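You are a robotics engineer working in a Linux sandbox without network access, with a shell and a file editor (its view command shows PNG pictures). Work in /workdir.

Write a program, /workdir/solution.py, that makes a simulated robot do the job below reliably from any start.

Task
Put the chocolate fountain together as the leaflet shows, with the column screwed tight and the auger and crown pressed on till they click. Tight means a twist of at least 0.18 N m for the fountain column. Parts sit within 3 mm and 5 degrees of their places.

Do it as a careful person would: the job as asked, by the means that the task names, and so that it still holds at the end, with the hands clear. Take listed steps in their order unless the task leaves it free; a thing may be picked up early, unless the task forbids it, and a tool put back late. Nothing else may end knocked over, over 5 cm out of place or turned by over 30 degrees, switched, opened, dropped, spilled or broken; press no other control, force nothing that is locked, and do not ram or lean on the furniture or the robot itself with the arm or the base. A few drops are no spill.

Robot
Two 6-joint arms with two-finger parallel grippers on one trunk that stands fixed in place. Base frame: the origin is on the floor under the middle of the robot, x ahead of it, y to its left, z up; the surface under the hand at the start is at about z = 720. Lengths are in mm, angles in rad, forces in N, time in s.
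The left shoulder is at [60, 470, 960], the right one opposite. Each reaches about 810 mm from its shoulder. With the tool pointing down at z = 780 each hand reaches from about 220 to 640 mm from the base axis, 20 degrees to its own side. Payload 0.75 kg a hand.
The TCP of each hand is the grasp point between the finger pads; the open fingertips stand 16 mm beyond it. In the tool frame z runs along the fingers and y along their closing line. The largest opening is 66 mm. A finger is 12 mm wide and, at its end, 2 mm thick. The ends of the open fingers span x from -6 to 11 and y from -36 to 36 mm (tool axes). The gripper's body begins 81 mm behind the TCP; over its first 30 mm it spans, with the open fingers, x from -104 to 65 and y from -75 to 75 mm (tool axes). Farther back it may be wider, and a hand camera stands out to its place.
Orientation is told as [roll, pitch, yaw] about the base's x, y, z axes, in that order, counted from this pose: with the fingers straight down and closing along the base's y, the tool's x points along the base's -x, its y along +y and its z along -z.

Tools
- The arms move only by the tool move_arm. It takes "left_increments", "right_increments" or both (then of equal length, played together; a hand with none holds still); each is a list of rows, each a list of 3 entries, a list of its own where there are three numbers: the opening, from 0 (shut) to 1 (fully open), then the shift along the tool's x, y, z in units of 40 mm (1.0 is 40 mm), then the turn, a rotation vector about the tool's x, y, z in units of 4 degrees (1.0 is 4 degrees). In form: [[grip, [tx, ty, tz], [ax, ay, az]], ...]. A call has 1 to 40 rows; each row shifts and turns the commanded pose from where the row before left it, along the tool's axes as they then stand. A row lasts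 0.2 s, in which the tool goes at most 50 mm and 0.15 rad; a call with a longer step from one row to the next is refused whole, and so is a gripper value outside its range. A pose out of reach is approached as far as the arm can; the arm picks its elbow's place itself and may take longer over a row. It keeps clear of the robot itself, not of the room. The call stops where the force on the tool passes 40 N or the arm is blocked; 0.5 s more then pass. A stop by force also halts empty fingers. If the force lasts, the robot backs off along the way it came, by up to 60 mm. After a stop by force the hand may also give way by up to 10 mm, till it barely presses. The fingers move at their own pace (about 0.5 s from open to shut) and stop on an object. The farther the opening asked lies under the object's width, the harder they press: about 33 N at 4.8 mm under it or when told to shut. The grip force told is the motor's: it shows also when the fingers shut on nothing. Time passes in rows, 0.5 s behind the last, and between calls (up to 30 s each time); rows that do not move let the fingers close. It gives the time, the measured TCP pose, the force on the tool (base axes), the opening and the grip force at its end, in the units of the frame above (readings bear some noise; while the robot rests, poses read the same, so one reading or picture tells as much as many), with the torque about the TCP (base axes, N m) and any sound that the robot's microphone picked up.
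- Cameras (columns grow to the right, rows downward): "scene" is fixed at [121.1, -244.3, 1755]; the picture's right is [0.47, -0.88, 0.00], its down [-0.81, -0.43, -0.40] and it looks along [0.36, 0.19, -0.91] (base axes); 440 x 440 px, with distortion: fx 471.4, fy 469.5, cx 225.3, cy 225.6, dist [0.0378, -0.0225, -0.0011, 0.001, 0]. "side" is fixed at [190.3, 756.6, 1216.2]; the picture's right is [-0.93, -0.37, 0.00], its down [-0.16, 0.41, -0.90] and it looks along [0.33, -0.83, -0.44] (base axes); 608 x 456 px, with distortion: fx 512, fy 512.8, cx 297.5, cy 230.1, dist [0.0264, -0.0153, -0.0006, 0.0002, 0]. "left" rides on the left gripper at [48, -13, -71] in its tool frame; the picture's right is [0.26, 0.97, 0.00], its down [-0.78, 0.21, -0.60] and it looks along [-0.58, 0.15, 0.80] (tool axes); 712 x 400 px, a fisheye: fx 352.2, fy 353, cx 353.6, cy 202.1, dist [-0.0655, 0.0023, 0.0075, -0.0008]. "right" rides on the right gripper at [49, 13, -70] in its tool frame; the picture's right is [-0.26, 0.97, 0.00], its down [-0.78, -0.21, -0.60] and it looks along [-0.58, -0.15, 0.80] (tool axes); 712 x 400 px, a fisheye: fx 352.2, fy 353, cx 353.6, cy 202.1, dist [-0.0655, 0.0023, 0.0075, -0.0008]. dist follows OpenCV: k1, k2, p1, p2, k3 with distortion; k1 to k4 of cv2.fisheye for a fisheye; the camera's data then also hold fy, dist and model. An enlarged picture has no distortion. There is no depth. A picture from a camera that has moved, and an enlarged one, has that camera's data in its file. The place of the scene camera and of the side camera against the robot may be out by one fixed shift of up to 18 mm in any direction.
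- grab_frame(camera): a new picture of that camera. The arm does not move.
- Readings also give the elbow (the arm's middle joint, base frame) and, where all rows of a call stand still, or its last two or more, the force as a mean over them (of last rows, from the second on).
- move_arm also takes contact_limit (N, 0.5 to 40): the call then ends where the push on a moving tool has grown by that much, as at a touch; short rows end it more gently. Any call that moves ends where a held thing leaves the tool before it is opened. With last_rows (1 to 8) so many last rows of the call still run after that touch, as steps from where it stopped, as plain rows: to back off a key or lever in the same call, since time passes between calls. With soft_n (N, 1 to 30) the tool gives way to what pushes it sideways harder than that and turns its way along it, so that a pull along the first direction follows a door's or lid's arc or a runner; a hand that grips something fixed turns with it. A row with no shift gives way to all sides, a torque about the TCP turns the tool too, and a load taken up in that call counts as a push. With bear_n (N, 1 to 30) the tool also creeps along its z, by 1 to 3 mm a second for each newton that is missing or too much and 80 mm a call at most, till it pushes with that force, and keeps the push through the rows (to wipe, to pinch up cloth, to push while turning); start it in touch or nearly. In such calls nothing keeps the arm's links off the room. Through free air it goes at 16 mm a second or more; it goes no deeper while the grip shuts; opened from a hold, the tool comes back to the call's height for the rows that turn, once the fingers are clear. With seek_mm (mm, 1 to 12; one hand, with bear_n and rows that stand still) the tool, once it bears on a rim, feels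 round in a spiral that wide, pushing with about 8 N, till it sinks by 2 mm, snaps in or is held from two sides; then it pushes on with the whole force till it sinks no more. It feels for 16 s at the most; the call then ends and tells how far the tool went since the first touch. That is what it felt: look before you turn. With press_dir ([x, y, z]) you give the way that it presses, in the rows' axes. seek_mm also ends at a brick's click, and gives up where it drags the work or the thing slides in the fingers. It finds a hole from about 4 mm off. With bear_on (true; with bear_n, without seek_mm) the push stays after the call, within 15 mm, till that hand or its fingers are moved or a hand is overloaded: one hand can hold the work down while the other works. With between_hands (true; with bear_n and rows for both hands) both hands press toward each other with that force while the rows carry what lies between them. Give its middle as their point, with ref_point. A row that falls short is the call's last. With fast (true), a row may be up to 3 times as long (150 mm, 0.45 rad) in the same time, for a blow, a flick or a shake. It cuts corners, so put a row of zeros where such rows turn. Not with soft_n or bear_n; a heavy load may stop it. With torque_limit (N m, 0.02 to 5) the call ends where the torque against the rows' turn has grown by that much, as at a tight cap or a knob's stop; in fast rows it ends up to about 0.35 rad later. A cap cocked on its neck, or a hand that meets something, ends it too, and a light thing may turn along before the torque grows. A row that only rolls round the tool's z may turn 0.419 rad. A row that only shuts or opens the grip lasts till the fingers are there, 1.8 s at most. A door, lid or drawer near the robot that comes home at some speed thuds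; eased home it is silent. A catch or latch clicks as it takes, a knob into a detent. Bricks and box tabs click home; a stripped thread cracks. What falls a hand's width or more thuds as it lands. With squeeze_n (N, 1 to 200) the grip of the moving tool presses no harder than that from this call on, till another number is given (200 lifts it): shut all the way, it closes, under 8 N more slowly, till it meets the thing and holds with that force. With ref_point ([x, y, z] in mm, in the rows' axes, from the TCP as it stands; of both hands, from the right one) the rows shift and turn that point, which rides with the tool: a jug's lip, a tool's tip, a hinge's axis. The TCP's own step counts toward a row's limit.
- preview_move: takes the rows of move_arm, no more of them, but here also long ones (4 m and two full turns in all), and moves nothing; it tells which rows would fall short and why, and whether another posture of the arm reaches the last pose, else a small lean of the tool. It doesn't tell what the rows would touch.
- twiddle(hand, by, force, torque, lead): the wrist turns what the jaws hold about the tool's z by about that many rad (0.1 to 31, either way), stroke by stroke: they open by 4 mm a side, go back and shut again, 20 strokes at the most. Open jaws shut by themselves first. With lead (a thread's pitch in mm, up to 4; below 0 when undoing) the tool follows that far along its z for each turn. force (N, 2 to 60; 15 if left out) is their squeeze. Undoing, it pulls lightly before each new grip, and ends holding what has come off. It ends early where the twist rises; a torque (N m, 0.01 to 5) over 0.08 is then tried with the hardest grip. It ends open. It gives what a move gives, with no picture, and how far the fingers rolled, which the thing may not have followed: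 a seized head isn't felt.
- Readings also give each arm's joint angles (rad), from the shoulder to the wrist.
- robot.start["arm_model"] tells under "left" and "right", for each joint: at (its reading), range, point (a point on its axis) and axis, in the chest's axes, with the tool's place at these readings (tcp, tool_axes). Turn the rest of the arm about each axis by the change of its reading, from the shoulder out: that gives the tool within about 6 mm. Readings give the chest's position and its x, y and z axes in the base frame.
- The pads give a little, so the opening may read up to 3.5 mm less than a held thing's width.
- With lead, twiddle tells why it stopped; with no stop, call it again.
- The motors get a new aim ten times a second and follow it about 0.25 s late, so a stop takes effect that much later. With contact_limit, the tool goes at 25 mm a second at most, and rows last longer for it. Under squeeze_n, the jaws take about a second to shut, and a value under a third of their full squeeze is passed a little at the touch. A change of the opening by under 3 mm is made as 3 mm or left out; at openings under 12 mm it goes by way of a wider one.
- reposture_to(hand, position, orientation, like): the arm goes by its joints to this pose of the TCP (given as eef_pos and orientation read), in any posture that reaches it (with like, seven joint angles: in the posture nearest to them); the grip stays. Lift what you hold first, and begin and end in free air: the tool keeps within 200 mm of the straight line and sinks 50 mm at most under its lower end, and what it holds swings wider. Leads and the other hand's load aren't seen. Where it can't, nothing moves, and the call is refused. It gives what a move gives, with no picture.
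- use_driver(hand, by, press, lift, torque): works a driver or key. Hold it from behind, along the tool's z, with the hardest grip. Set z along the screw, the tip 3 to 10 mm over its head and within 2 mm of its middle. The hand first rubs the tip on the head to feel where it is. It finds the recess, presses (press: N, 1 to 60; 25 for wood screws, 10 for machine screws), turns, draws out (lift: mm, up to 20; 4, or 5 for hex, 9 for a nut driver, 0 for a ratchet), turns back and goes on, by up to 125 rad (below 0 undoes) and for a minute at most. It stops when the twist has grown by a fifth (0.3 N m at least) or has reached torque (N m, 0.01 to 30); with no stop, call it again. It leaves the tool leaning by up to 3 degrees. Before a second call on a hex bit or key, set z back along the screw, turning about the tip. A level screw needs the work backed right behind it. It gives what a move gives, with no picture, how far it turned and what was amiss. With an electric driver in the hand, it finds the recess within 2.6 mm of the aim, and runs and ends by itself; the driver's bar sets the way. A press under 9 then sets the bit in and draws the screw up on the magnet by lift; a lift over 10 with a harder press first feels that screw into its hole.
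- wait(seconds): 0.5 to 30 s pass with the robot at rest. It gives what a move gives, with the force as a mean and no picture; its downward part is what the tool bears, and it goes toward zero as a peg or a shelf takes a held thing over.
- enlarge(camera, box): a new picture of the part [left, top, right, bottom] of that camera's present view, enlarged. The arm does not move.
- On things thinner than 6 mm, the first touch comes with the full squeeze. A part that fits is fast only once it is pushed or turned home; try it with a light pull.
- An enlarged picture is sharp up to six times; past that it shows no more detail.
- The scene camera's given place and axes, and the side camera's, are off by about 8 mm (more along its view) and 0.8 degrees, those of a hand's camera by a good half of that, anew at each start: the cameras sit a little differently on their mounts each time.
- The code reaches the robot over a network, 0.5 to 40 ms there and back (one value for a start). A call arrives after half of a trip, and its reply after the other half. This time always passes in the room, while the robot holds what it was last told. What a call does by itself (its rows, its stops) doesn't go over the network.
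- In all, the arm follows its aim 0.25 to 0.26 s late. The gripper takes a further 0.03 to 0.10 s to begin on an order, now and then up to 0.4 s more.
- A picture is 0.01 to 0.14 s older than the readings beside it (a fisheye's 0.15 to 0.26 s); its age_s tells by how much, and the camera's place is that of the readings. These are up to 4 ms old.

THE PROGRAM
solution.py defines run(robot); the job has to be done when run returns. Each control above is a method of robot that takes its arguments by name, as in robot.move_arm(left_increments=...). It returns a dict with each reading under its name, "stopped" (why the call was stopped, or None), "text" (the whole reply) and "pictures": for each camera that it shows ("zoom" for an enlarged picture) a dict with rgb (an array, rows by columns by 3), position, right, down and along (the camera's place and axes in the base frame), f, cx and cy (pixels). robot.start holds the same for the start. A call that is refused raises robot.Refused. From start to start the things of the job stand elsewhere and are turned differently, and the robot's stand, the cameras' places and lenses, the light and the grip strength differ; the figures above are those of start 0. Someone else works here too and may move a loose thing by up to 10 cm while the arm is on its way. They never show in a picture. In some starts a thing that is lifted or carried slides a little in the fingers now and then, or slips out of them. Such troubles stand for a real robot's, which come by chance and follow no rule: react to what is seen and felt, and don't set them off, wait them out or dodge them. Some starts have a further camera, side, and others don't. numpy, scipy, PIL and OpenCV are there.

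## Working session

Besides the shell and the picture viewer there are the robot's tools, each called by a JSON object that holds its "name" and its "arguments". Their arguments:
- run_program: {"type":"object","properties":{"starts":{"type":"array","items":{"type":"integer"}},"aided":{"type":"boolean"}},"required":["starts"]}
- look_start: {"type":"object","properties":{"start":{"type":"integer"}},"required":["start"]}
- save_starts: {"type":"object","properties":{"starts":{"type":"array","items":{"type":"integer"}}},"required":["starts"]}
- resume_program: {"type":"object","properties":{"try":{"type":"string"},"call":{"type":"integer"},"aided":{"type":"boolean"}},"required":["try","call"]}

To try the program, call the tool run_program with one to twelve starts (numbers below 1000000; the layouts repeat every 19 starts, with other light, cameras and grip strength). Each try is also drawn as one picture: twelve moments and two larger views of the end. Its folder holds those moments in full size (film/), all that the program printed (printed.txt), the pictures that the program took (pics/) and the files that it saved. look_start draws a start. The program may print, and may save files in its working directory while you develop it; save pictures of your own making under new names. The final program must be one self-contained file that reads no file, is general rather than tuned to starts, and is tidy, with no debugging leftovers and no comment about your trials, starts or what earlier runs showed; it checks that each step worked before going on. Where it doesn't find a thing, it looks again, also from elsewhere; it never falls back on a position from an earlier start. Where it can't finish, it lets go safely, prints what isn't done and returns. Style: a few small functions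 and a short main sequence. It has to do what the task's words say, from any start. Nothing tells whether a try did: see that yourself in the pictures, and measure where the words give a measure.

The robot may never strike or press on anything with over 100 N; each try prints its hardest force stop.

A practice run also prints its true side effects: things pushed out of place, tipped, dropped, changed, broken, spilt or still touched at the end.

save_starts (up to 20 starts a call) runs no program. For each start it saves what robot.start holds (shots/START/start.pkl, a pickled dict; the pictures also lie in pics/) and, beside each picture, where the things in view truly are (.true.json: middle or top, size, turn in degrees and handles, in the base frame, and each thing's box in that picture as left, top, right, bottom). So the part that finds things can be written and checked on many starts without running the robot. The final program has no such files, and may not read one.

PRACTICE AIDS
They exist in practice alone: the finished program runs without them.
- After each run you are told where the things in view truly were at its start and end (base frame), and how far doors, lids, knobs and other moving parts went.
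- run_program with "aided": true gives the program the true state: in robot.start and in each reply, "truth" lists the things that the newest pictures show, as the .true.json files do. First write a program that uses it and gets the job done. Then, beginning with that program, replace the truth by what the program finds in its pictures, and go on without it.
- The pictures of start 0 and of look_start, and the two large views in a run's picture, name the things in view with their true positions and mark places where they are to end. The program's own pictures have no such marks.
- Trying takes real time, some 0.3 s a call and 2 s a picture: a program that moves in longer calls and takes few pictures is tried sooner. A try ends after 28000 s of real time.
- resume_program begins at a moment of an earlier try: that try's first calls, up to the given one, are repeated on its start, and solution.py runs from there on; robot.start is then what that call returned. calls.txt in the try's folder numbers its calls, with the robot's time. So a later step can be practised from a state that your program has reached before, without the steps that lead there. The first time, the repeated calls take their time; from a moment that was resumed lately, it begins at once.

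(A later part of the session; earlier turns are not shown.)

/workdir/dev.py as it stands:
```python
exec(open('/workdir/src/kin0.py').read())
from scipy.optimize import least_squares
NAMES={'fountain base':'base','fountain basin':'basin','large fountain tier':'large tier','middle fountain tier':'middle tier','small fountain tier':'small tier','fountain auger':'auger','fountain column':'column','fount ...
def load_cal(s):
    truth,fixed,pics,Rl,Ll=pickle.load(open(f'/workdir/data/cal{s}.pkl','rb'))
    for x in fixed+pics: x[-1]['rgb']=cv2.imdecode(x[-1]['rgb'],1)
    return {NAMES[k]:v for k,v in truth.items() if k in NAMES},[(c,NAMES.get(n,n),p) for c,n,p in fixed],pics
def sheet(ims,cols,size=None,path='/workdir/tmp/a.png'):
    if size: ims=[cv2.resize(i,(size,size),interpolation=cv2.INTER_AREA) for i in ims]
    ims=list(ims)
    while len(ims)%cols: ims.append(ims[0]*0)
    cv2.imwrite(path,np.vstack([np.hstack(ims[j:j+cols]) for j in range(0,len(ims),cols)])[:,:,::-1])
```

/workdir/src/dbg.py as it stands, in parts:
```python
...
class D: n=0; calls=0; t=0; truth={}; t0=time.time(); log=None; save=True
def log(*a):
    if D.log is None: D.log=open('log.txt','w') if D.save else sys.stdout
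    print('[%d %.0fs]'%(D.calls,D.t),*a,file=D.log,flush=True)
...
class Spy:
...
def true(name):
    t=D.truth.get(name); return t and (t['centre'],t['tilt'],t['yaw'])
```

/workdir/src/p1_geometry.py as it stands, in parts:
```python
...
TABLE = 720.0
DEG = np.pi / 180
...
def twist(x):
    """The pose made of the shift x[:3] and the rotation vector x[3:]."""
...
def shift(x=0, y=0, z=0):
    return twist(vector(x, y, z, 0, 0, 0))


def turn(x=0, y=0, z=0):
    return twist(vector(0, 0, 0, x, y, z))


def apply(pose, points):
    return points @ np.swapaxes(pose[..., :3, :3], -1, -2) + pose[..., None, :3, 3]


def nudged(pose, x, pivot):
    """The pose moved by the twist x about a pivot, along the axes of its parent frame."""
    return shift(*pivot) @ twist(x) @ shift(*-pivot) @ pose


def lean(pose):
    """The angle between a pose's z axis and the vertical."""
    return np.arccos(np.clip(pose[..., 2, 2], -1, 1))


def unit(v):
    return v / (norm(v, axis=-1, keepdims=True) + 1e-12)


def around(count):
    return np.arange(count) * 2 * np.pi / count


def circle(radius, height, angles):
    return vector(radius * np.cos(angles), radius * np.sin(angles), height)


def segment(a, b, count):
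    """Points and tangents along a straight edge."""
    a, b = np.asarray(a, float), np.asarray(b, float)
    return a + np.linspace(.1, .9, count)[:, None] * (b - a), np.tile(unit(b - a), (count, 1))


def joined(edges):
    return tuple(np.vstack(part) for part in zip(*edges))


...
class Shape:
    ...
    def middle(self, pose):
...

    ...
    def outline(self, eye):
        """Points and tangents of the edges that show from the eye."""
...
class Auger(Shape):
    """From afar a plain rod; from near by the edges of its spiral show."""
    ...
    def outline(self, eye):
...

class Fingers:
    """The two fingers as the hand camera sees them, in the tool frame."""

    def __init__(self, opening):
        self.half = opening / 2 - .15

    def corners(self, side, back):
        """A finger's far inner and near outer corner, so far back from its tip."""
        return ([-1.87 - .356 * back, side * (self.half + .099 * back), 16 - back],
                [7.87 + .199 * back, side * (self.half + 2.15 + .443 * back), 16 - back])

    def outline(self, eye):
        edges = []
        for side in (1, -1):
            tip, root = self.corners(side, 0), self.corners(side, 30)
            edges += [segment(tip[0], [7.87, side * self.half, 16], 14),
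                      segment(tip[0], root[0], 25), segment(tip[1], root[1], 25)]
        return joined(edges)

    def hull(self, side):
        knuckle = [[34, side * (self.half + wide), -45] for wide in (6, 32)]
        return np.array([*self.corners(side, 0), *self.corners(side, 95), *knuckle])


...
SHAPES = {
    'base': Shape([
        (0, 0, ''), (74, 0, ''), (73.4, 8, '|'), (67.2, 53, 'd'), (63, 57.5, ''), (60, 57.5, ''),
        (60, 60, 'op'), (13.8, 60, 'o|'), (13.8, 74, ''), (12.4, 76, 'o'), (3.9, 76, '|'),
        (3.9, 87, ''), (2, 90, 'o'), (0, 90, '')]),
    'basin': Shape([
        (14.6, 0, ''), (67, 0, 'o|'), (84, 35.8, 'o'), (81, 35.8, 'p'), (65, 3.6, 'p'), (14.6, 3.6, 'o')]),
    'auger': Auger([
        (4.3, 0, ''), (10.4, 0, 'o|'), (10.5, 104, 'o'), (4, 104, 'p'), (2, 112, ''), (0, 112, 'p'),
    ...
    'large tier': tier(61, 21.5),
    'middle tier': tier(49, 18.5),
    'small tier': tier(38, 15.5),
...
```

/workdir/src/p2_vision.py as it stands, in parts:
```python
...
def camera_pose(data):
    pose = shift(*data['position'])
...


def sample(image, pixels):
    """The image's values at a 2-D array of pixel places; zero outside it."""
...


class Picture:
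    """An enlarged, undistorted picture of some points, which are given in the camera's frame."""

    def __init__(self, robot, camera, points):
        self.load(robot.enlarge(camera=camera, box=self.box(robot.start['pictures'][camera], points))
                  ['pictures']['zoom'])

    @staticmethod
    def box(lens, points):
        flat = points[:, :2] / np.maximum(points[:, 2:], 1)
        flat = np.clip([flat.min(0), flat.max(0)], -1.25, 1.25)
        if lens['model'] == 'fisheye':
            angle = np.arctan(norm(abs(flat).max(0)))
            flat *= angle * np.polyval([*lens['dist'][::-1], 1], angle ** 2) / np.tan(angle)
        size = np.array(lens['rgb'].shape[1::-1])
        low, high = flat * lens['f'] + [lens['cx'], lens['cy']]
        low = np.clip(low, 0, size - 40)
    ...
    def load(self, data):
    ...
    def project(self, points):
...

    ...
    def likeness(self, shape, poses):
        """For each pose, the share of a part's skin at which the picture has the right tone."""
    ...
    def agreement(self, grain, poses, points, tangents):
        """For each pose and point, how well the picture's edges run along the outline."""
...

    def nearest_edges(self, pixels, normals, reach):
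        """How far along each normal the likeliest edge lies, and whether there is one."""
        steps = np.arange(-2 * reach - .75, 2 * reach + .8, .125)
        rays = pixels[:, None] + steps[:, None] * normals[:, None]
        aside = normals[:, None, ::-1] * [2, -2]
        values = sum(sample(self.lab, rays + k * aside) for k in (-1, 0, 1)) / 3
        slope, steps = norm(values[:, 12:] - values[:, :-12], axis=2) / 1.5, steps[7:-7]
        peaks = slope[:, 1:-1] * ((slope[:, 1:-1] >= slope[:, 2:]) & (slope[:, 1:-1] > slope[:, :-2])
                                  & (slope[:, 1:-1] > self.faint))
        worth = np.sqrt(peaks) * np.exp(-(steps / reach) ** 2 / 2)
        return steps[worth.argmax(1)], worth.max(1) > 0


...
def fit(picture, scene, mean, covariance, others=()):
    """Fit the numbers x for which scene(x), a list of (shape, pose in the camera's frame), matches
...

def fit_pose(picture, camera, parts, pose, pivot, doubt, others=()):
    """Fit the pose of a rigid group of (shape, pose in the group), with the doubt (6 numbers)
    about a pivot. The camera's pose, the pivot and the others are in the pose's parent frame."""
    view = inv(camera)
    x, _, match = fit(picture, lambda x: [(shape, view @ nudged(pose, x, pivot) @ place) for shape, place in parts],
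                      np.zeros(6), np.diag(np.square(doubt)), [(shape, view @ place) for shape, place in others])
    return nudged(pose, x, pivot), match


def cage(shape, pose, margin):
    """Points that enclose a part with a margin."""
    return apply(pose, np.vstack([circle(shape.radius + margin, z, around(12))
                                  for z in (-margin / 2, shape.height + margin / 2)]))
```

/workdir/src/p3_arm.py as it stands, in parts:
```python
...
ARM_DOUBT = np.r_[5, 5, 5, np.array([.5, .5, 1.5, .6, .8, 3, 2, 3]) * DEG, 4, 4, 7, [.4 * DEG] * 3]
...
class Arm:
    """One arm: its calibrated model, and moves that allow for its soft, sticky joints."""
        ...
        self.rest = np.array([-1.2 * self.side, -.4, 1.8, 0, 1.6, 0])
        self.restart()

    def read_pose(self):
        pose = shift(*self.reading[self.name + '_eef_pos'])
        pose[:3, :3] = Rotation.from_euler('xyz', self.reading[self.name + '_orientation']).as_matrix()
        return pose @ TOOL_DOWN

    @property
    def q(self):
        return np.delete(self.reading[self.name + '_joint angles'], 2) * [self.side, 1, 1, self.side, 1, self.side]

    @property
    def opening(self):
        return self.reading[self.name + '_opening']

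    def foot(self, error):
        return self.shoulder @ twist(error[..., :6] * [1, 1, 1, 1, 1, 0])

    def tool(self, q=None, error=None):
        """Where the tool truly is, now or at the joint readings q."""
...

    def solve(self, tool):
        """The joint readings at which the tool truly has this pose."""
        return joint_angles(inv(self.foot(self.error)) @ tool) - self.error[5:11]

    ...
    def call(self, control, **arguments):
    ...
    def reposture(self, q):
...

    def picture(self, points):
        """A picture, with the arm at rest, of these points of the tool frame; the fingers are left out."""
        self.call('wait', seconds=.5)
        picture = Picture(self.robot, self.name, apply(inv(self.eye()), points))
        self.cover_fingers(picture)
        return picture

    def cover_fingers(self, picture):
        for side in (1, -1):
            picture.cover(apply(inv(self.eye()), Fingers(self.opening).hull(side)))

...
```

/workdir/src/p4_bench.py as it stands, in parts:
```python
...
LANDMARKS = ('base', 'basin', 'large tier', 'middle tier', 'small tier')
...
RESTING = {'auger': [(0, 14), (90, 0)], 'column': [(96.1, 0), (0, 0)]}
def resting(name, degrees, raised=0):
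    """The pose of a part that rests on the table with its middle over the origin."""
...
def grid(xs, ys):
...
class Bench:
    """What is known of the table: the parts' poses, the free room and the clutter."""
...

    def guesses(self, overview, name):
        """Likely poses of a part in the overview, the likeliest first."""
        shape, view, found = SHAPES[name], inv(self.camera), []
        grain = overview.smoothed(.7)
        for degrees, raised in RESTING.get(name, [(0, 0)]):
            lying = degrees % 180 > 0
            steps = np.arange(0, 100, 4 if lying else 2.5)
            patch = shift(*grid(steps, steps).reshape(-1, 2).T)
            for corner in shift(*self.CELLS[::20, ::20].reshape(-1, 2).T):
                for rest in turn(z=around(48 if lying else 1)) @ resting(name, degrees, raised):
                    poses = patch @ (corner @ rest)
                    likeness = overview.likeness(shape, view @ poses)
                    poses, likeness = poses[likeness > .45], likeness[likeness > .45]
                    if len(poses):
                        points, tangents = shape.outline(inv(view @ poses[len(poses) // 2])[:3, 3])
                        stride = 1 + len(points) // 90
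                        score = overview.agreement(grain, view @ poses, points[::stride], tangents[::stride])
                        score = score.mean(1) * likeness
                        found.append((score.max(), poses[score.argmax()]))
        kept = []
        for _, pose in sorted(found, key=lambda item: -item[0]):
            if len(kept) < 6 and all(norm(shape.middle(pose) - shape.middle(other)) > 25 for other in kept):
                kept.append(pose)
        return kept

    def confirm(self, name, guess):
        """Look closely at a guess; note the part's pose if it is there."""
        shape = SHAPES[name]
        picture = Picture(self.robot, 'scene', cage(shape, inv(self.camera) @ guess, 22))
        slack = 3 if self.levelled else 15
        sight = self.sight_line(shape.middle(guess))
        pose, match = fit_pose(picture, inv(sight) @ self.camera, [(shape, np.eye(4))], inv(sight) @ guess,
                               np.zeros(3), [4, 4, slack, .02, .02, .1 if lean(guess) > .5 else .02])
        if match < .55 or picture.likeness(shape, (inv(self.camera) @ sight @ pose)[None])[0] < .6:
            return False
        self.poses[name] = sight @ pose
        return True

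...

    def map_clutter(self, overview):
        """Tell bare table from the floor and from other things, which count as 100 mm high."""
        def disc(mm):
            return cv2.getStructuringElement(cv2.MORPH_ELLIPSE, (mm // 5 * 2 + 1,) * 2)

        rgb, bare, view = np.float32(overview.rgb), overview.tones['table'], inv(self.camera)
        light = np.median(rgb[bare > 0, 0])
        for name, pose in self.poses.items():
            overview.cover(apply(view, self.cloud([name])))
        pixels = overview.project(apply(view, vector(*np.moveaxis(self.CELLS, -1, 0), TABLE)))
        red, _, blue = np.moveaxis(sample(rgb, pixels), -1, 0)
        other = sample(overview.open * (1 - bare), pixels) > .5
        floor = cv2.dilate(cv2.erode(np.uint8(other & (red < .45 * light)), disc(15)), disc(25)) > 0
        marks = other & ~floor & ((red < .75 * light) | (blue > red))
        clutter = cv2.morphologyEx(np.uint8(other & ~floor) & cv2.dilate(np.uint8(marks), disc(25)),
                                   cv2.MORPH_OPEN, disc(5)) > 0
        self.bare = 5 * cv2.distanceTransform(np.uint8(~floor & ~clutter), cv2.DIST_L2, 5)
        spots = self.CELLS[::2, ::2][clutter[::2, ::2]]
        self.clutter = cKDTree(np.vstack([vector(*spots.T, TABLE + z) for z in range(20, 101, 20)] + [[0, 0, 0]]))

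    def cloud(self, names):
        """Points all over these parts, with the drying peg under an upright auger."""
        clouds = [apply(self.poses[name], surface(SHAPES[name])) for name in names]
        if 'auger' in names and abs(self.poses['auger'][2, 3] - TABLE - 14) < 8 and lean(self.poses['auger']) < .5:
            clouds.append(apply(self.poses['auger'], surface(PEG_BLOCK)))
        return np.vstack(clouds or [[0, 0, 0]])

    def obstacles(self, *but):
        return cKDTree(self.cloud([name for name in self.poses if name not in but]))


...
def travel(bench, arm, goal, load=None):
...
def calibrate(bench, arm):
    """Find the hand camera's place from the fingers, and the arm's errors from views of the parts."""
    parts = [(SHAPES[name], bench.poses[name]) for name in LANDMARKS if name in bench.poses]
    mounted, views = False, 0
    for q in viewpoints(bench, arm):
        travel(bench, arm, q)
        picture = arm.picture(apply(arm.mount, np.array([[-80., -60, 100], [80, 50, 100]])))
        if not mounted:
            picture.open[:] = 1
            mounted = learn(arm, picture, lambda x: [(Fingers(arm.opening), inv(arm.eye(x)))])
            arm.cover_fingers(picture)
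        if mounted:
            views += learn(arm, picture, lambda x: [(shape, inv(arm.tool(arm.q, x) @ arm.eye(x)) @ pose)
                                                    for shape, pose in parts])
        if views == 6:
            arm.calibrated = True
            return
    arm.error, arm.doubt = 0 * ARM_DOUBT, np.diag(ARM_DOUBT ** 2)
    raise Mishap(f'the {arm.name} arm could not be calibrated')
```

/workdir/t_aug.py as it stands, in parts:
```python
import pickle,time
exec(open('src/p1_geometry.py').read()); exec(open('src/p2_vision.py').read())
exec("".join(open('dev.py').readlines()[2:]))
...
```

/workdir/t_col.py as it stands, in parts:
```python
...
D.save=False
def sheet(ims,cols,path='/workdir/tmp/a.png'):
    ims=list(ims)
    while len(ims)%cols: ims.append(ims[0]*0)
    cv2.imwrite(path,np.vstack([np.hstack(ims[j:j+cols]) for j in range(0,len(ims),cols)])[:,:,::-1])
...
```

```bash
cd /workdir && python3 - <<'EOF'
p='src/p4_bench.py'; s=open(p).read()
i=s.index('    def guesses('); j=s.index('    def confirm(')
s=s[:i]+'''    def guesses(self, overview, name):
        """Likely poses of a part in the overview: the best few for each way that it can rest."""
        shape, view = SHAPES[name], inv(self.camera)
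        steps = np.arange(0, 100, 2.5)
        patch = shift(*grid(steps, steps).reshape(-1, 2).T)
        tone = cv2.blur(overview.tones[shape.skin[-1][0]], (15, 15)) * cv2.dilate(
            overview.tones['table'], np.ones((91, 91)))
        for degrees, raised in RESTING.get(name, [(0, 0)]):
            rest, lying, found = resting(name, degrees, raised), degrees % 180 > 0, []
            for corner in shift(*self.CELLS[::20, ::20].reshape(-1, 2).T):
                spots = (corner @ patch)[::3 if lying else 1]
                spots = spots[sample(tone, overview.project(shape.middle(view @ spots @ rest))[None])[0] > .25]
                for heading in turn(z=around(48 if lying else 1)) if len(spots) else ():
                    scores = overview.scores(shape, view @ spots @ (heading @ rest))
                    found.append((scores.max(), spots[scores.argmax()] @ heading @ rest))
            for _ in range(4):
                score, best = max(found, key=lambda item: item[0], default=(0, None))
                if score > .1:
                    yield best
                    found = [item for item in found if norm(shape.middle(item[1]) - shape.middle(best)) > 25
                             or item[1][:3, 2] @ best[:3, 2] < -.8]

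'''+s[j:]
open(p,'w').write(s)
p='src/p2_vision.py'; s=open(p).read()
j=s.index('    def nearest_edges(')
s=s[:j]+'''    def scores(self, shape, poses):
        """How well a part matches at each of some poses that lie close together: by its tone,
        by its outline, and by another tone on both sides of it."""
        scores = self.likeness(shape, poses)
        scores[scores < .5] = 0
        poses = poses[scores > 0]
        if len(poses):
            eye = inv(poses[len(poses) // 2])[:3, 3]
            points, tangents = shape.outline(eye)
            stride, angle = 1 + len(points) // 90, np.arctan2(eye[1], eye[0])
            beside = np.vstack([circle(shape.radius + 7, np.linspace(0, shape.height, 4), angle + side)
                                for side in (-np.pi / 2, np.pi / 2)])
            same = sample(self.tones[shape.skin[-1][0]], self.project(apply(poses, beside))).mean(1)
            scores[scores > 0] *= (1 - .6 * same) * self.agreement(
                self.grain, poses, points[::stride], tangents[::stride]).mean(1)
        return scores

'''+s[j:]
open(p,'w').write(s)
EOF
cat > t_guess.py <<'EOF'
for f in ('p1_geometry','p2_vision','p3_arm','p4_bench','dbg'): exec(open(f'src/{f}.py').read())
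D.save=False
class R: pass
for s in range(int(sys.argv[1]),int(sys.argv[2])):
    o=pickle.load(open(f'data/ov{s}.pkl','rb')); p=Picture.__new__(Picture); p.load(o['all'])
    r=R(); r.start={'pictures':{'scene':o['lens']}}; b=Bench(r); out=[]; tt=[]
    for n,t in o['truth'].items():
        t0=time.time(); res=None
        for k,g in enumerate(b.guesses(p,n)):
            if norm(SHAPES[n].middle(g)-t['centre'])>45: continue
            if n=='column' and abs((np.degrees(np.arctan2(g[1,2],g[0,2]))-t['yaw']+180)%360-180)>10: continue
            res=k; break
        out.append((n[:6],res)); tt.append(round(time.time()-t0,1))
    print(s,[o for o in out if o[1]!=0],tt,flush=True)
EOF
export OMP_NUM_THREADS=1; python3 t_guess.py 19 29 & python3 t_guess.py 29 38; wait
```

```text
19 [] [0.3, 0.4, 0.4, 0.4, 0.5, 0.5, 6.1, 0.3]
29 [] [0.2, 0.3, 0.3, 0.3, 0.3, 0.4, 7.5, 0.3]
30 [('base', 1), ('auger', 3), ('column', None)] [0.3, 0.5, 0.5, 0.5, 0.5, 0.6, 6.4, 0.3]
20 [('large ', 3), ('auger', None)] [0.3, 0.4, 0.4, 0.4, 0.4, 9.0, 4.3, 0.2]
31 [('auger', 1)] [0.3, 0.4, 0.4, 0.4, 0.4, 0.5, 6.2, 0.3]
21 [] [0.2, 0.4, 0.4, 0.4, 0.4, 0.5, 6.9, 0.3]
32 [('large ', 1)] [0.4, 0.5, 0.5, 0.5, 0.5, 0.6, 11.0, 0.5]
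22 [('auger', 1), ('column', None)] [0.2, 0.3, 0.3, 0.3, 0.4, 0.4, 7.4, 0.3]
23 [] [0.3, 0.4, 0.4, 0.4, 0.5, 0.5, 8.9, 0.4]
33 [('auger', None)] [0.3, 0.3, 0.4, 0.4, 0.4, 8.9, 8.1, 0.4]
24 [('column', None)] [0.4, 0.6, 0.6, 0.6, 0.6, 0.7, 8.6, 0.4]
34 [] [0.2, 0.3, 0.4, 0.4, 0.4, 0.4, 4.3, 0.2]
25 [('base', 1)] [0.3, 0.4, 0.5, 0.5, 0.5, 0.5, 5.6, 0.2]
35 [] [0.3, 0.4, 0.4, 0.4, 0.4, 0.5, 9.9, 0.4]
26 [('middle', 1)] [0.3, 0.4, 0.5, 0.4, 0.5, 0.6, 6.1, 0.3]
36 [('base', 1), ('middle', None), ('auger', 2)] [0.3, 0.5, 0.5, 0.4, 0.5, 0.5, 6.1, 0.3]
27 [] [0.3, 0.4, 0.5, 0.5, 0.5, 0.6, 9.0, 0.4]
37 [] [0.3, 0.4, 0.4, 0.4, 0.4, 0.5, 7.7, 0.3]
28 [('auger', 2)] [0.3, 0.5, 0.5, 0.4, 0.5, 0.5, 8.8, 0.4]
```

```bash
cd /workdir && cat > t_g2.py <<'EOF'
for f in ('p1_geometry','p2_vision','p3_arm','p4_bench','dbg'): exec(open(f'src/{f}.py').read())
D.save=False
def sheet(ims,cols,path='/workdir/tmp/a.png'):
    ims=list(ims)
    while len(ims)%cols: ims.append(ims[0]*0)
    cv2.imwrite(path,np.vstack([np.hstack(ims[j:j+cols]) for j in range(0,len(ims),cols)])[:,:,::-1])
class R: pass
ims=[]
for s,n in ((22,'column'),(24,'column'),(30,'column'),(20,'auger'),(33,'auger'),(36,'middle tier')):
    o=pickle.load(open(f'data/ov{s}.pkl','rb')); p=Picture.__new__(Picture); p.load(o['all'])
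    r=R(); r.start={'pictures':{'scene':o['lens']}}; b=Bench(r)
    im=p.rgb.copy()
    for k,g in zip(range(4),b.guesses(p,n)):
        T=inv(b.camera)@g
        for u in p.project(apply(T,SHAPES[n].outline(inv(T)[:3,3])[0])): im[int(np.clip(u[1]+.5,0,439)),int(np.clip(u[0]+.5,0,439))]=(0,0,255)
        u=p.project(SHAPES[n].middle(T)); cv2.putText(im,'%d %.2f'%(k,p.scores(SHAPES[n],T[None])[0]),(int(u[0])+12,int(u[1])),0,.4,(255,0,0))
    ims.append(im)
sheet(ims,3)
EOF
python3 t_g2.py
```

```text
(no output)
```

View /workdir/tmp/a.png

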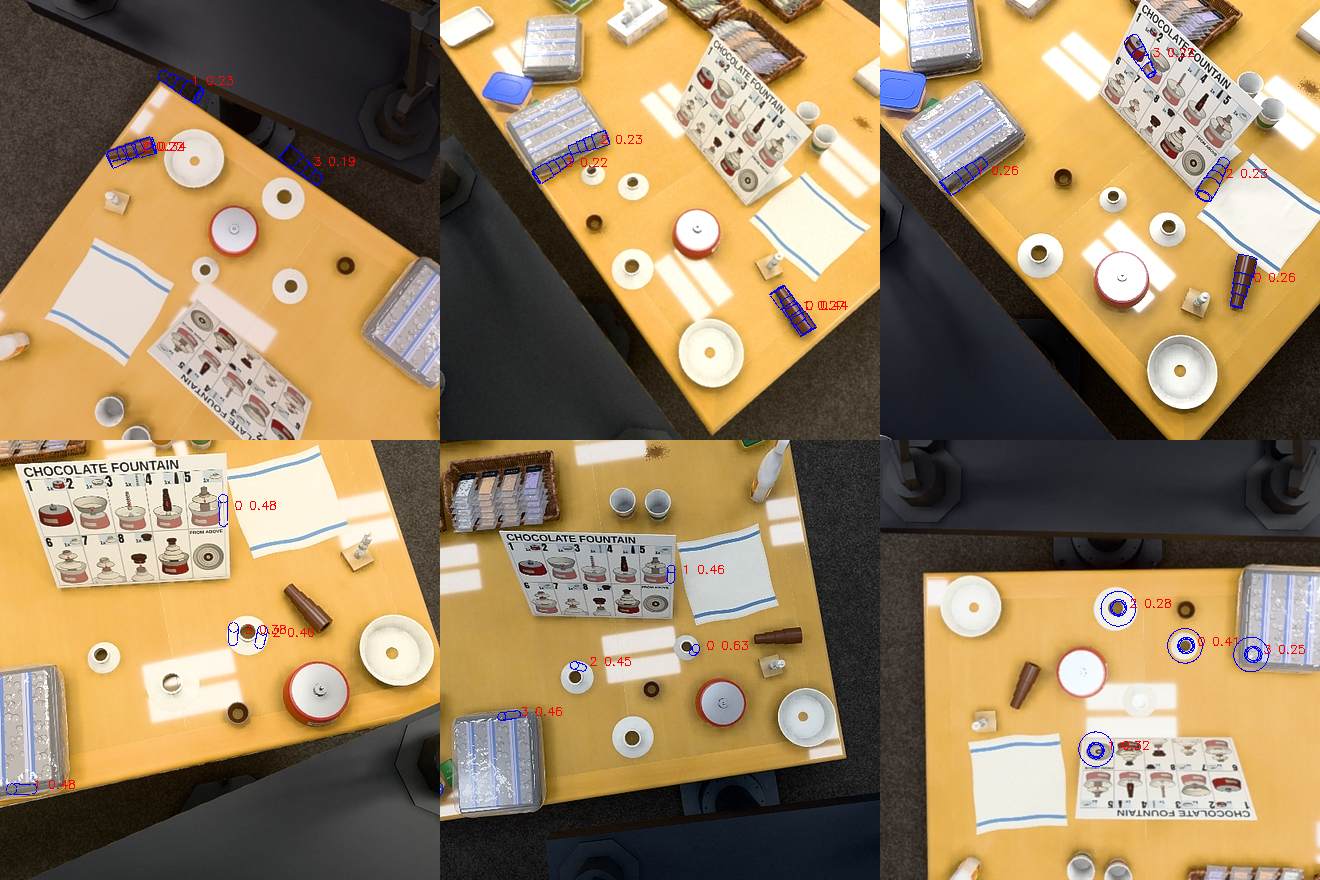

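```bash
cd /workdir && python3 -c "
import pickle,numpy as np,cv2
exec(open('dev.py').read())
ims=[]
for s in (36,20,33):
    o=pickle.load(open(f'data/ov{s}.pkl','rb')); ims+=[q['rgb'] for q in o['quads']]
sheet(ims,4)
"
```

```text
(no output)
```

View /workdir/tmp/a.png

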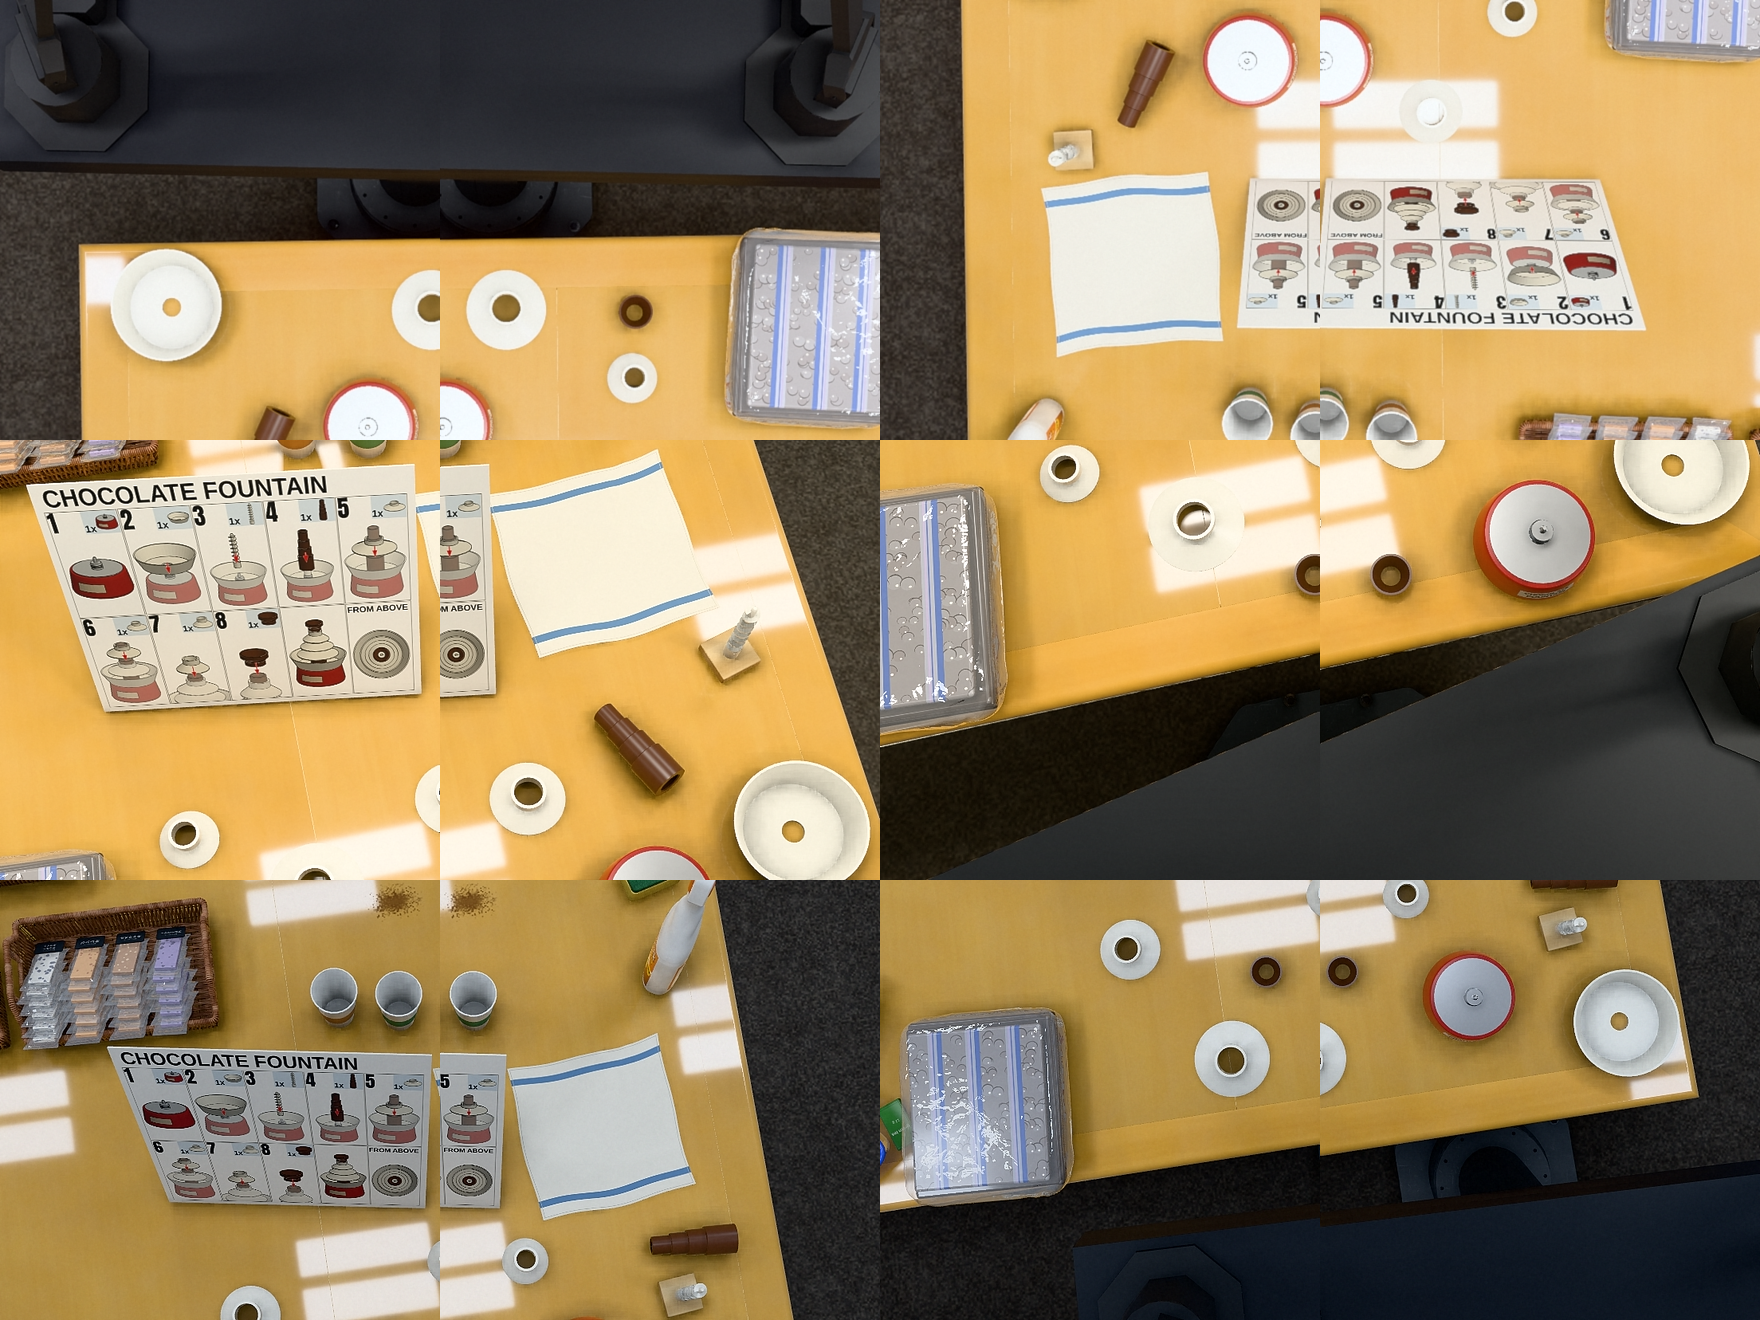

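```bash
cd /workdir && python3 - <<'EOF'
p='src/p1_geometry.py'; s=open(p).read()
s=s.replace('''class Fingers:''','''class Peg(Shape):
    """The drying peg's square block; its tone is that of the auger which stands on it."""
    HALF, TOP = 30.0, 14.0

    def __init__(self):
        super().__init__([(0, 0, ''), (40, 0, ''), (40, 13, ''), (4, 13, ''), (4, 27, ''), (0, 27, '')])
        self.skin = [('pale', circle(3, height, around(12))) for height in (35, 70, 110)]

    def outline(self, eye):
        corners = circle(self.HALF * 2 ** .5, self.TOP, around(4) + np.pi / 4)
        return joined(segment(a, b, 25) for a, b in zip(corners, np.roll(corners, 1, 0)))


class Fingers:''')
s=s.replace('''    'auger': Auger([''','''    'peg': Peg(),
    'auger': Auger([''')
open(p,'w').write(s)
EOF
sed -n 1,40p src/p4_bench.py
```

```text
# ---------------------------------------------------------------- the table and what is on it

WHOLE_VIEW = np.array([[-9, -9, 1], [9, 9, 1]], float)
LANDMARKS = ('base', 'basin', 'large tier', 'middle tier', 'small tier')
PEG_BLOCK = Shape([(0, -14, ''), (40, -14, ''), (40, 0, ''), (0, 0, '')])
# The ways a part can rest: the lean of its axis in degrees, and the height of what bears it.
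RESTING = {'auger': [(0, 14), (90, 0)], 'column': [(96.1, 0), (0, 0)]}


def resting(name, degrees, raised=0):
    """The pose of a part that rests on the table with its middle over the origin."""
    shape, angle = SHAPES[name], degrees * DEG
    lowest = (shape.corners @ [-np.sin(angle), np.cos(angle)]).min()
    return shift(-np.sin(angle) * shape.height / 2, 0, TABLE + raised - lowest) @ turn(y=angle)


def grid(xs, ys):
    return np.stack(np.meshgrid(xs, ys, indexing='ij'), -1)


def surface(shape):
    """Points all over a part, about 6 mm apart."""
    rings = np.vstack([np.linspace(a, b, 1 + int(norm(b - a) / 6), endpoint=False)
                       for a, b in zip(shape.corners, np.roll(shape.corners, -1, 0))])
    return np.vstack([circle(r, z, around(1 + int(r))) for r, z in rings])


class Bench:
    """What is known of the table: the parts' poses, the free room and the clutter."""
    CELLS = grid(np.arange(180., 900, 5), np.arange(-800., 800, 5))

    def __init__(self, robot):
        self.robot, self.poses, self.levelled = robot, {}, False
        self.camera = camera_pose(robot.start['pictures']['scene'])

    def guesses(self, overview, name):
        """Likely poses of a part in the overview: the best few for each way that it can rest."""
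        shape, view = SHAPES[name], inv(self.camera)
        steps = np.arange(0, 100, 2.5)
        patch = shift(*grid(steps, steps).reshape(-1, 2).T)
```

```bash
cd /workdir && python3 - <<'EOF'
p='src/p1_geometry.py'; s=open(p).read()
i=s.index('def nudged('); j=s.index('def lean(')
s=s[:i]+'''def nudged(pose, x, frame):
    """The pose moved by the twist x about the origin and along the axes of a frame."""
    return frame @ twist(x) @ (inv(frame) @ pose)


def facing(point, direction):
    """A frame at the point with its z axis turned into the direction by the shortest way."""
    toward = unit(direction)
    return twist(np.r_[point, unit(np.cross([0, 0, 1], toward)) * np.arccos(toward[2])])


'''+s[j:]
open(p,'w').write(s)

p='src/p2_vision.py'; s=open(p).read()
i=s.index('class Picture:'); j=s.index('    @staticmethod')
s=s[:i]+'''class Picture:
    """An enlarged, undistorted picture of some points, taken by the named camera from its pose."""

    def __init__(self, robot, name, camera, points):
        self.camera, self.view = camera, inv(camera)
        box = self.box(robot.start['pictures'][name], apply(self.view, points))
        self.load(robot.enlarge(camera=name, box=box)['pictures']['zoom'])

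'''+s[j:]
i=s.index('def fit_pose('); j=s.index('def cage(')
s=s[:i]+'''def fit_parts(picture, parts, frame, doubt, others=()):
    """How a rigid group of (shape, pose) has to move to match the picture, and how well it then
    does. The doubt is that of three shifts and three turns in the given frame."""
    def scene(x):
        return [(shape, picture.view @ nudged(pose, x, frame)) for shape, pose in parts]

    x, _, match = fit(picture, scene, np.zeros(6), np.diag(np.square(doubt)),
                      [(shape, picture.view @ pose) for shape, pose in others])
    return nudged(np.eye(4), x, frame), match


'''+s[j:]
open(p,'w').write(s)

p='src/p3_arm.py'; s=open(p).read()
i=s.index('    def picture('); j=s.index('    def cover_fingers(')
s=s[:i]+'''    def picture(self, points):
        """A picture of these points with the arm at rest; the fingers are left out."""
        self.call('wait', seconds=.5)
        picture = Picture(self.robot, self.name, self.camera, points)
        self.cover_fingers(picture)
        return picture

'''+s[j:]
s=s.replace('''    def solve(self, tool):''','''    @property
    def camera(self):
        return self.tool() @ self.eye()

    def solve(self, tool):''')
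open(p,'w').write(s)

p='src/p4_bench.py'; s=open(p).read()
i=s.index('WHOLE_VIEW'); j=s.index('    def map_clutter(')
s=s[:i]+'''LANDMARKS = ('base', 'basin', 'large tier', 'middle tier', 'small tier')
# The ways a part can rest on the table, as the lean of its axis in degrees.
RESTING = {'auger': [90], 'column': [96.1, 0]}


def resting(name, degrees):
    """The pose of a part that rests on the table with its middle over the origin."""
    shape, angle = SHAPES[name], degrees * DEG
    lowest = (shape.corners @ [-np.sin(angle), np.cos(angle)]).min()
    return shift(-np.sin(angle) * shape.height / 2, 0, TABLE - lowest) @ turn(y=angle)


def grid(xs, ys):
    return np.stack(np.meshgrid(xs, ys, indexing='ij'), -1)


def surface(shape):
    """Points all over a part, about 6 mm apart."""
    rings = np.vstack([np.linspace(a, b, 1 + int(norm(b - a) / 6), endpoint=False)
                       for a, b in zip(shape.corners, np.roll(shape.corners, -1, 0))])
    return np.vstack([circle(r, z, around(1 + int(r))) for r, z in rings])


def wide_picture(observer, x=0, y=0, half=9):
    """A picture of a square part of an observer's view, given by the slopes of its rays."""
    return observer.picture(apply(observer.camera, np.array([[x - half, y - half, 1], [x + half, y + half, 1]])))


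class Bench:
    """What is known of the table: the parts' poses, the free room and the clutter.
    Like an arm it is an observer, with a camera (the scene's) and pictures."""
    CELLS = grid(np.arange(180., 900, 5), np.arange(-800., 800, 5))

    def __init__(self, robot):
        self.robot, self.poses, self.levelled = robot, {}, False
        self.camera = camera_pose(robot.start['pictures']['scene'])

    def picture(self, points):
        return Picture(self.robot, 'scene', self.camera, points)

    def guesses(self, picture, name):
        """Likely poses of a part in a wide picture: the best few for each way that it can rest."""
        shape, steps = SHAPES[name], np.arange(0, 100, 2.5)
        patch, ring = shift(*grid(steps, steps).reshape(-1, 2).T), circle(shape.radius + 50, TABLE, around(12))
        tone = cv2.blur(picture.tones[shape.skin[-1][0]], (15, 15))
        taken = self.obstacles(name, 'peg')
        if name == 'auger' and 'peg' in self.poses:
            yield self.poses['peg'] @ shift(z=Peg.TOP)
        for degrees in RESTING.get(name, [0]):
            rests = turn(z=around(48)[:48 if degrees % 180 else 12 if name == 'peg' else 1]) @ resting(name, degrees)
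            found = []
            for corner in shift(*self.CELLS[::20, ::20].reshape(-1, 2).T):
                spots = (corner @ patch)[::3 if len(rests) > 1 else 1]
                middles = (spots @ rests[0] @ np.r_[shape.skin[len(shape.skin) // 2][1].mean(0), 1])[:, :3]
                around_it = picture.project(apply(picture.view @ spots, ring))
                spots = spots[(sample(tone, picture.project(apply(picture.view, middles))[None])[0] > .2)
                              & (sample(picture.tones['dark'], around_it).mean(1) < .45)
                              & (sample(picture.tones['table'], around_it).mean(1) > .3 * (len(rests) > 1) - .01)
                              & (taken.query(middles, distance_upper_bound=30)[0] > 25)]
                for rest in rests if len(spots) else ():
                    scores = picture.scores(shape, picture.view @ spots @ rest)
                    found.append((scores.max(), spots[scores.argmax()] @ rest))
            for _ in range(3):
                score, best = max(found, key=lambda item: item[0], default=(0, None))
                if score > .08:
                    yield best
                    found = [item for item in found if norm(shape.middle(item[1]) - shape.middle(best)) > 25
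                             or item[1][:3, 2] @ best[:3, 2] < -.8]

    def confirm(self, observer, name, guess):
        """Look closely at a guess; note the part's pose if it is there."""
        shape = SHAPES[name]
        picture, middle = observer.picture(cage(shape, guess, 22)), shape.middle(guess)
        on_peg = [(SHAPES['auger'], guess @ shift(z=Peg.TOP))] * (name == 'peg')
        change, match = fit_parts(picture, [(shape, guess)], facing(middle, picture.camera[:3, 3] - middle),
                                  [4, 4, 3 if self.levelled else 15, .02, .02, .1], on_peg)
        if match < .55 or picture.likeness(shape, (picture.view @ change @ guess)[None])[0] < .6:
            return False
        self.poses[name] = change @ guess
        return True

    def find(self, observer, picture, names):
        """Find these parts in an observer's wide picture. Gives the names of those not found."""
        return [name for name in names
                if not any(self.confirm(observer, name, guess) for guess in self.guesses(picture, name))]

    def survey(self, names):
        """Find these parts with the scene camera. Gives the names of those not found."""
        missing = [name for name in names
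                   if name not in self.poses or not self.confirm(self, name, self.poses.pop(name))]
        overview = wide_picture(self)
        missing = self.find(self, overview, missing)
        for x, y in grid([0, -.25, .25], [0, -.25, .25]).reshape(-1, 2):
            missing = missing and self.find(self, wide_picture(self, x, y, .22), missing)
        if not self.levelled and len(set(LANDMARKS) & set(self.poses)) >= 3:
            self.level()
        self.map_clutter(overview)
        return missing

    def level(self):
        """Correct the scene camera's pose so that the upright parts stand on a level table."""
        rows, wanted = [], []
        for pose in (self.poses[name] for name in LANDMARKS if name in self.poses):
            x, y, z = pose[:3, 3]
            rows += [[1, y, 500 - x], [0, 0, 300], [0, -300, 0]]
            wanted += [TABLE - z, -300 * pose[0, 2], -300 * pose[1, 2]]
        rise, about_x, about_y = np.linalg.lstsq(np.array(rows), np.array(wanted), rcond=None)[0]
        change = nudged(np.eye(4), [0, 0, rise, about_x, about_y, 0], shift(500, 0, TABLE))
        self.camera, self.levelled = change @ self.camera, True
        self.poses = {name: self.bedded(name, change @ pose, self.camera) for name, pose in self.poses.items()}

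    @staticmethod
    def bedded(name, pose, camera):
        """The nearest resting pose that looks the same from the camera."""
        shape, eye = SHAPES[name], camera[:3, 3]
        rests = [resting(name, degrees) for degrees in RESTING.get(name, [0])]
        rests += [shift(z=TABLE + Peg.TOP)] * (name == 'auger')
        rest, ray = min(rests, key=lambda rest: abs(lean(rest) - lean(pose))), shape.middle(pose) - eye
        spot = eye + ray * (shape.middle(rest)[2] - eye[2]) / ray[2]
        x, y = (pose @ inv(rest))[:2, 0]
        return shift(*spot[:2]) @ turn(z=np.arctan2(y, x)) @ rest

'''+s[j:]
i=s.index('    def cloud('); j=s.index('    def obstacles(')
s=s[:i]+'''    def cloud(self, names):
        return np.vstack([apply(self.poses[name], surface(SHAPES[name])) for name in names] or [[0, 0, 0]])

'''+s[j:]
s=s.replace("picture = arm.picture(apply(arm.mount, np.array([[-80., -60, 100], [80, 50, 100]])))","picture = wide_picture(arm, half=.75)")
s=s.replace("for name, pose in self.poses.items():\n            overview.cover","for name in self.poses:\n            overview.cover")
open(p,'w').write(s)
EOF
cat > t_guess.py <<'EOF'
for f in ('p1_geometry','p2_vision','p3_arm','p4_bench','dbg'): exec(open(f'src/{f}.py').read())
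D.save=False
class R: pass
for s in range(int(sys.argv[1]),int(sys.argv[2])):
    o=pickle.load(open(f'data/ov{s}.pkl','rb')); p=Picture.__new__(Picture); p.load(o['all']); p.camera=camera_pose(o['all']); p.view=inv(p.camera)
    r=R(); r.start={'pictures':{'scene':o['lens']}}; b=Bench(r); out=[]; tt=[]
    for n in ('basin','base','large tier','middle tier','small tier','crown','column','peg'):
        t=o['truth'][n if n!='peg' else 'auger']; c=np.array(t['centre'])-[0,0,57*(n=='peg')]
        t0=time.time(); res=None
        for k,g in enumerate(b.guesses(p,n)):
            if norm(SHAPES[n].middle(g)-c)>45: continue
            if n=='column' and abs((np.degrees(np.arctan2(g[1,2],g[0,2]))-t['yaw']+180)%360-180)>40: continue
            res=k; b.poses[n]=g; break
        out.append((n[:6],res)); tt.append(round(time.time()-t0,1))
    print(s,[o for o in out if o[1]!=0],tt,flush=True)
EOF
export OMP_NUM_THREADS=1; python3 t_guess.py 19 29 & python3 t_guess.py 29 38; wait
```

```text
29 [] [0.3, 0.3, 0.3, 0.3, 0.3, 0.2, 2.2, 0.7]
19 [] [0.5, 0.4, 0.5, 0.4, 0.5, 0.2, 1.6, 0.8]
20 [('large ', 2)] [0.5, 0.4, 0.5, 0.5, 0.4, 0.2, 1.5, 0.7]
30 [('base', 1), ('column', None)] [0.5, 0.4, 0.5, 0.5, 0.5, 0.3, 2.8, 0.8]
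21 [] [0.4, 0.3, 0.4, 0.4, 0.4, 0.2, 1.7, 0.8]
31 [] [0.4, 0.3, 0.4, 0.4, 0.4, 0.3, 2.5, 0.8]
22 [('column', None)] [0.4, 0.3, 0.4, 0.3, 0.4, 0.2, 1.3, 0.7]
32 [] [0.4, 0.4, 0.4, 0.4, 0.4, 0.3, 2.6, 0.9]
23 [] [0.4, 0.4, 0.5, 0.5, 0.4, 0.2, 2.4, 0.8]
33 [('peg', None)] [0.4, 0.4, 0.4, 0.4, 0.4, 0.3, 2.6, 0.7]
24 [('column', None)] [0.6, 0.4, 0.6, 0.5, 0.5, 0.2, 2.1, 1.0]
34 [('middle', 1)] [0.4, 0.3, 0.4, 0.4, 0.4, 0.3, 1.7, 0.7]
25 [('base', 1)] [0.5, 0.3, 0.4, 0.4, 0.4, 0.2, 2.2, 0.8]
35 [] [0.4, 0.4, 0.4, 0.4, 0.4, 0.3, 3.1, 0.7]
26 [('middle', 1)] [0.5, 0.4, 0.5, 0.4, 0.5, 0.3, 2.2, 0.8]
36 [('base', 1), ('middle', None)] [0.5, 0.3, 0.5, 0.4, 0.5, 0.2, 1.1, 0.7]
27 [] [0.5, 0.4, 0.5, 0.5, 0.5, 0.2, 1.9, 0.8]
37 [] [0.4, 0.3, 0.4, 0.4, 0.4, 0.2, 2.1, 0.8]
28 [] [0.5, 0.4, 0.5, 0.5, 0.4, 0.2, 1.4, 0.7]
```

```bash
cd /workdir && cat > src/e5.py <<'EOF'
def run(robot):
    robot=Spy(robot)
    arms=[Arm(robot,'right'),Arm(robot,'left')]; bench=Bench(robot)
    for a in arms: a.reposture(a.rest)
    t0=time.time(); miss=bench.survey([*LANDMARKS,'crown','column','peg','auger']); print('missing',miss,'survey s',round(time.time()-t0),'fits',D.n)
    im=np.dstack([np.clip(bench.bare*2,0,255)]*3).astype(np.uint8)
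    for p,c in ((bench.clutter.data[:-1],(0,0,255)),(bench.cloud(list(bench.poses)),(0,255,0))):
        ij=((p[:,:2]-[180,-800])/5).round().astype(int); im[ij[:,0].clip(0,143),ij[:,1].clip(0,319)]=c
    cv2.imwrite('map.png',im[::-1,::-1])
    for n,p in bench.poses.items(): log('ERR',n,SHAPES[n].middle(p)-(true(n) or [0])[0])
    for a in arms:
        try: calibrate(bench,a)
        except Mishap as e: print(e)
        log('CAL',a.name,(a.error/np.where(ARM_DOUBT<1,DEG,1)).round(1)); travel(bench,a,a.rest)
    pickle.dump((bench.poses,bench.bare,bench.clutter,bench.camera,[(a.error,a.doubt) for a in arms],D.truth,robot.start),open('res.pkl','wb'))
    print(round(time.time()-t0))
EOF
./mk p1_geometry p2_vision p3_arm p4_bench dbg e5
```

```text
(no output)
```

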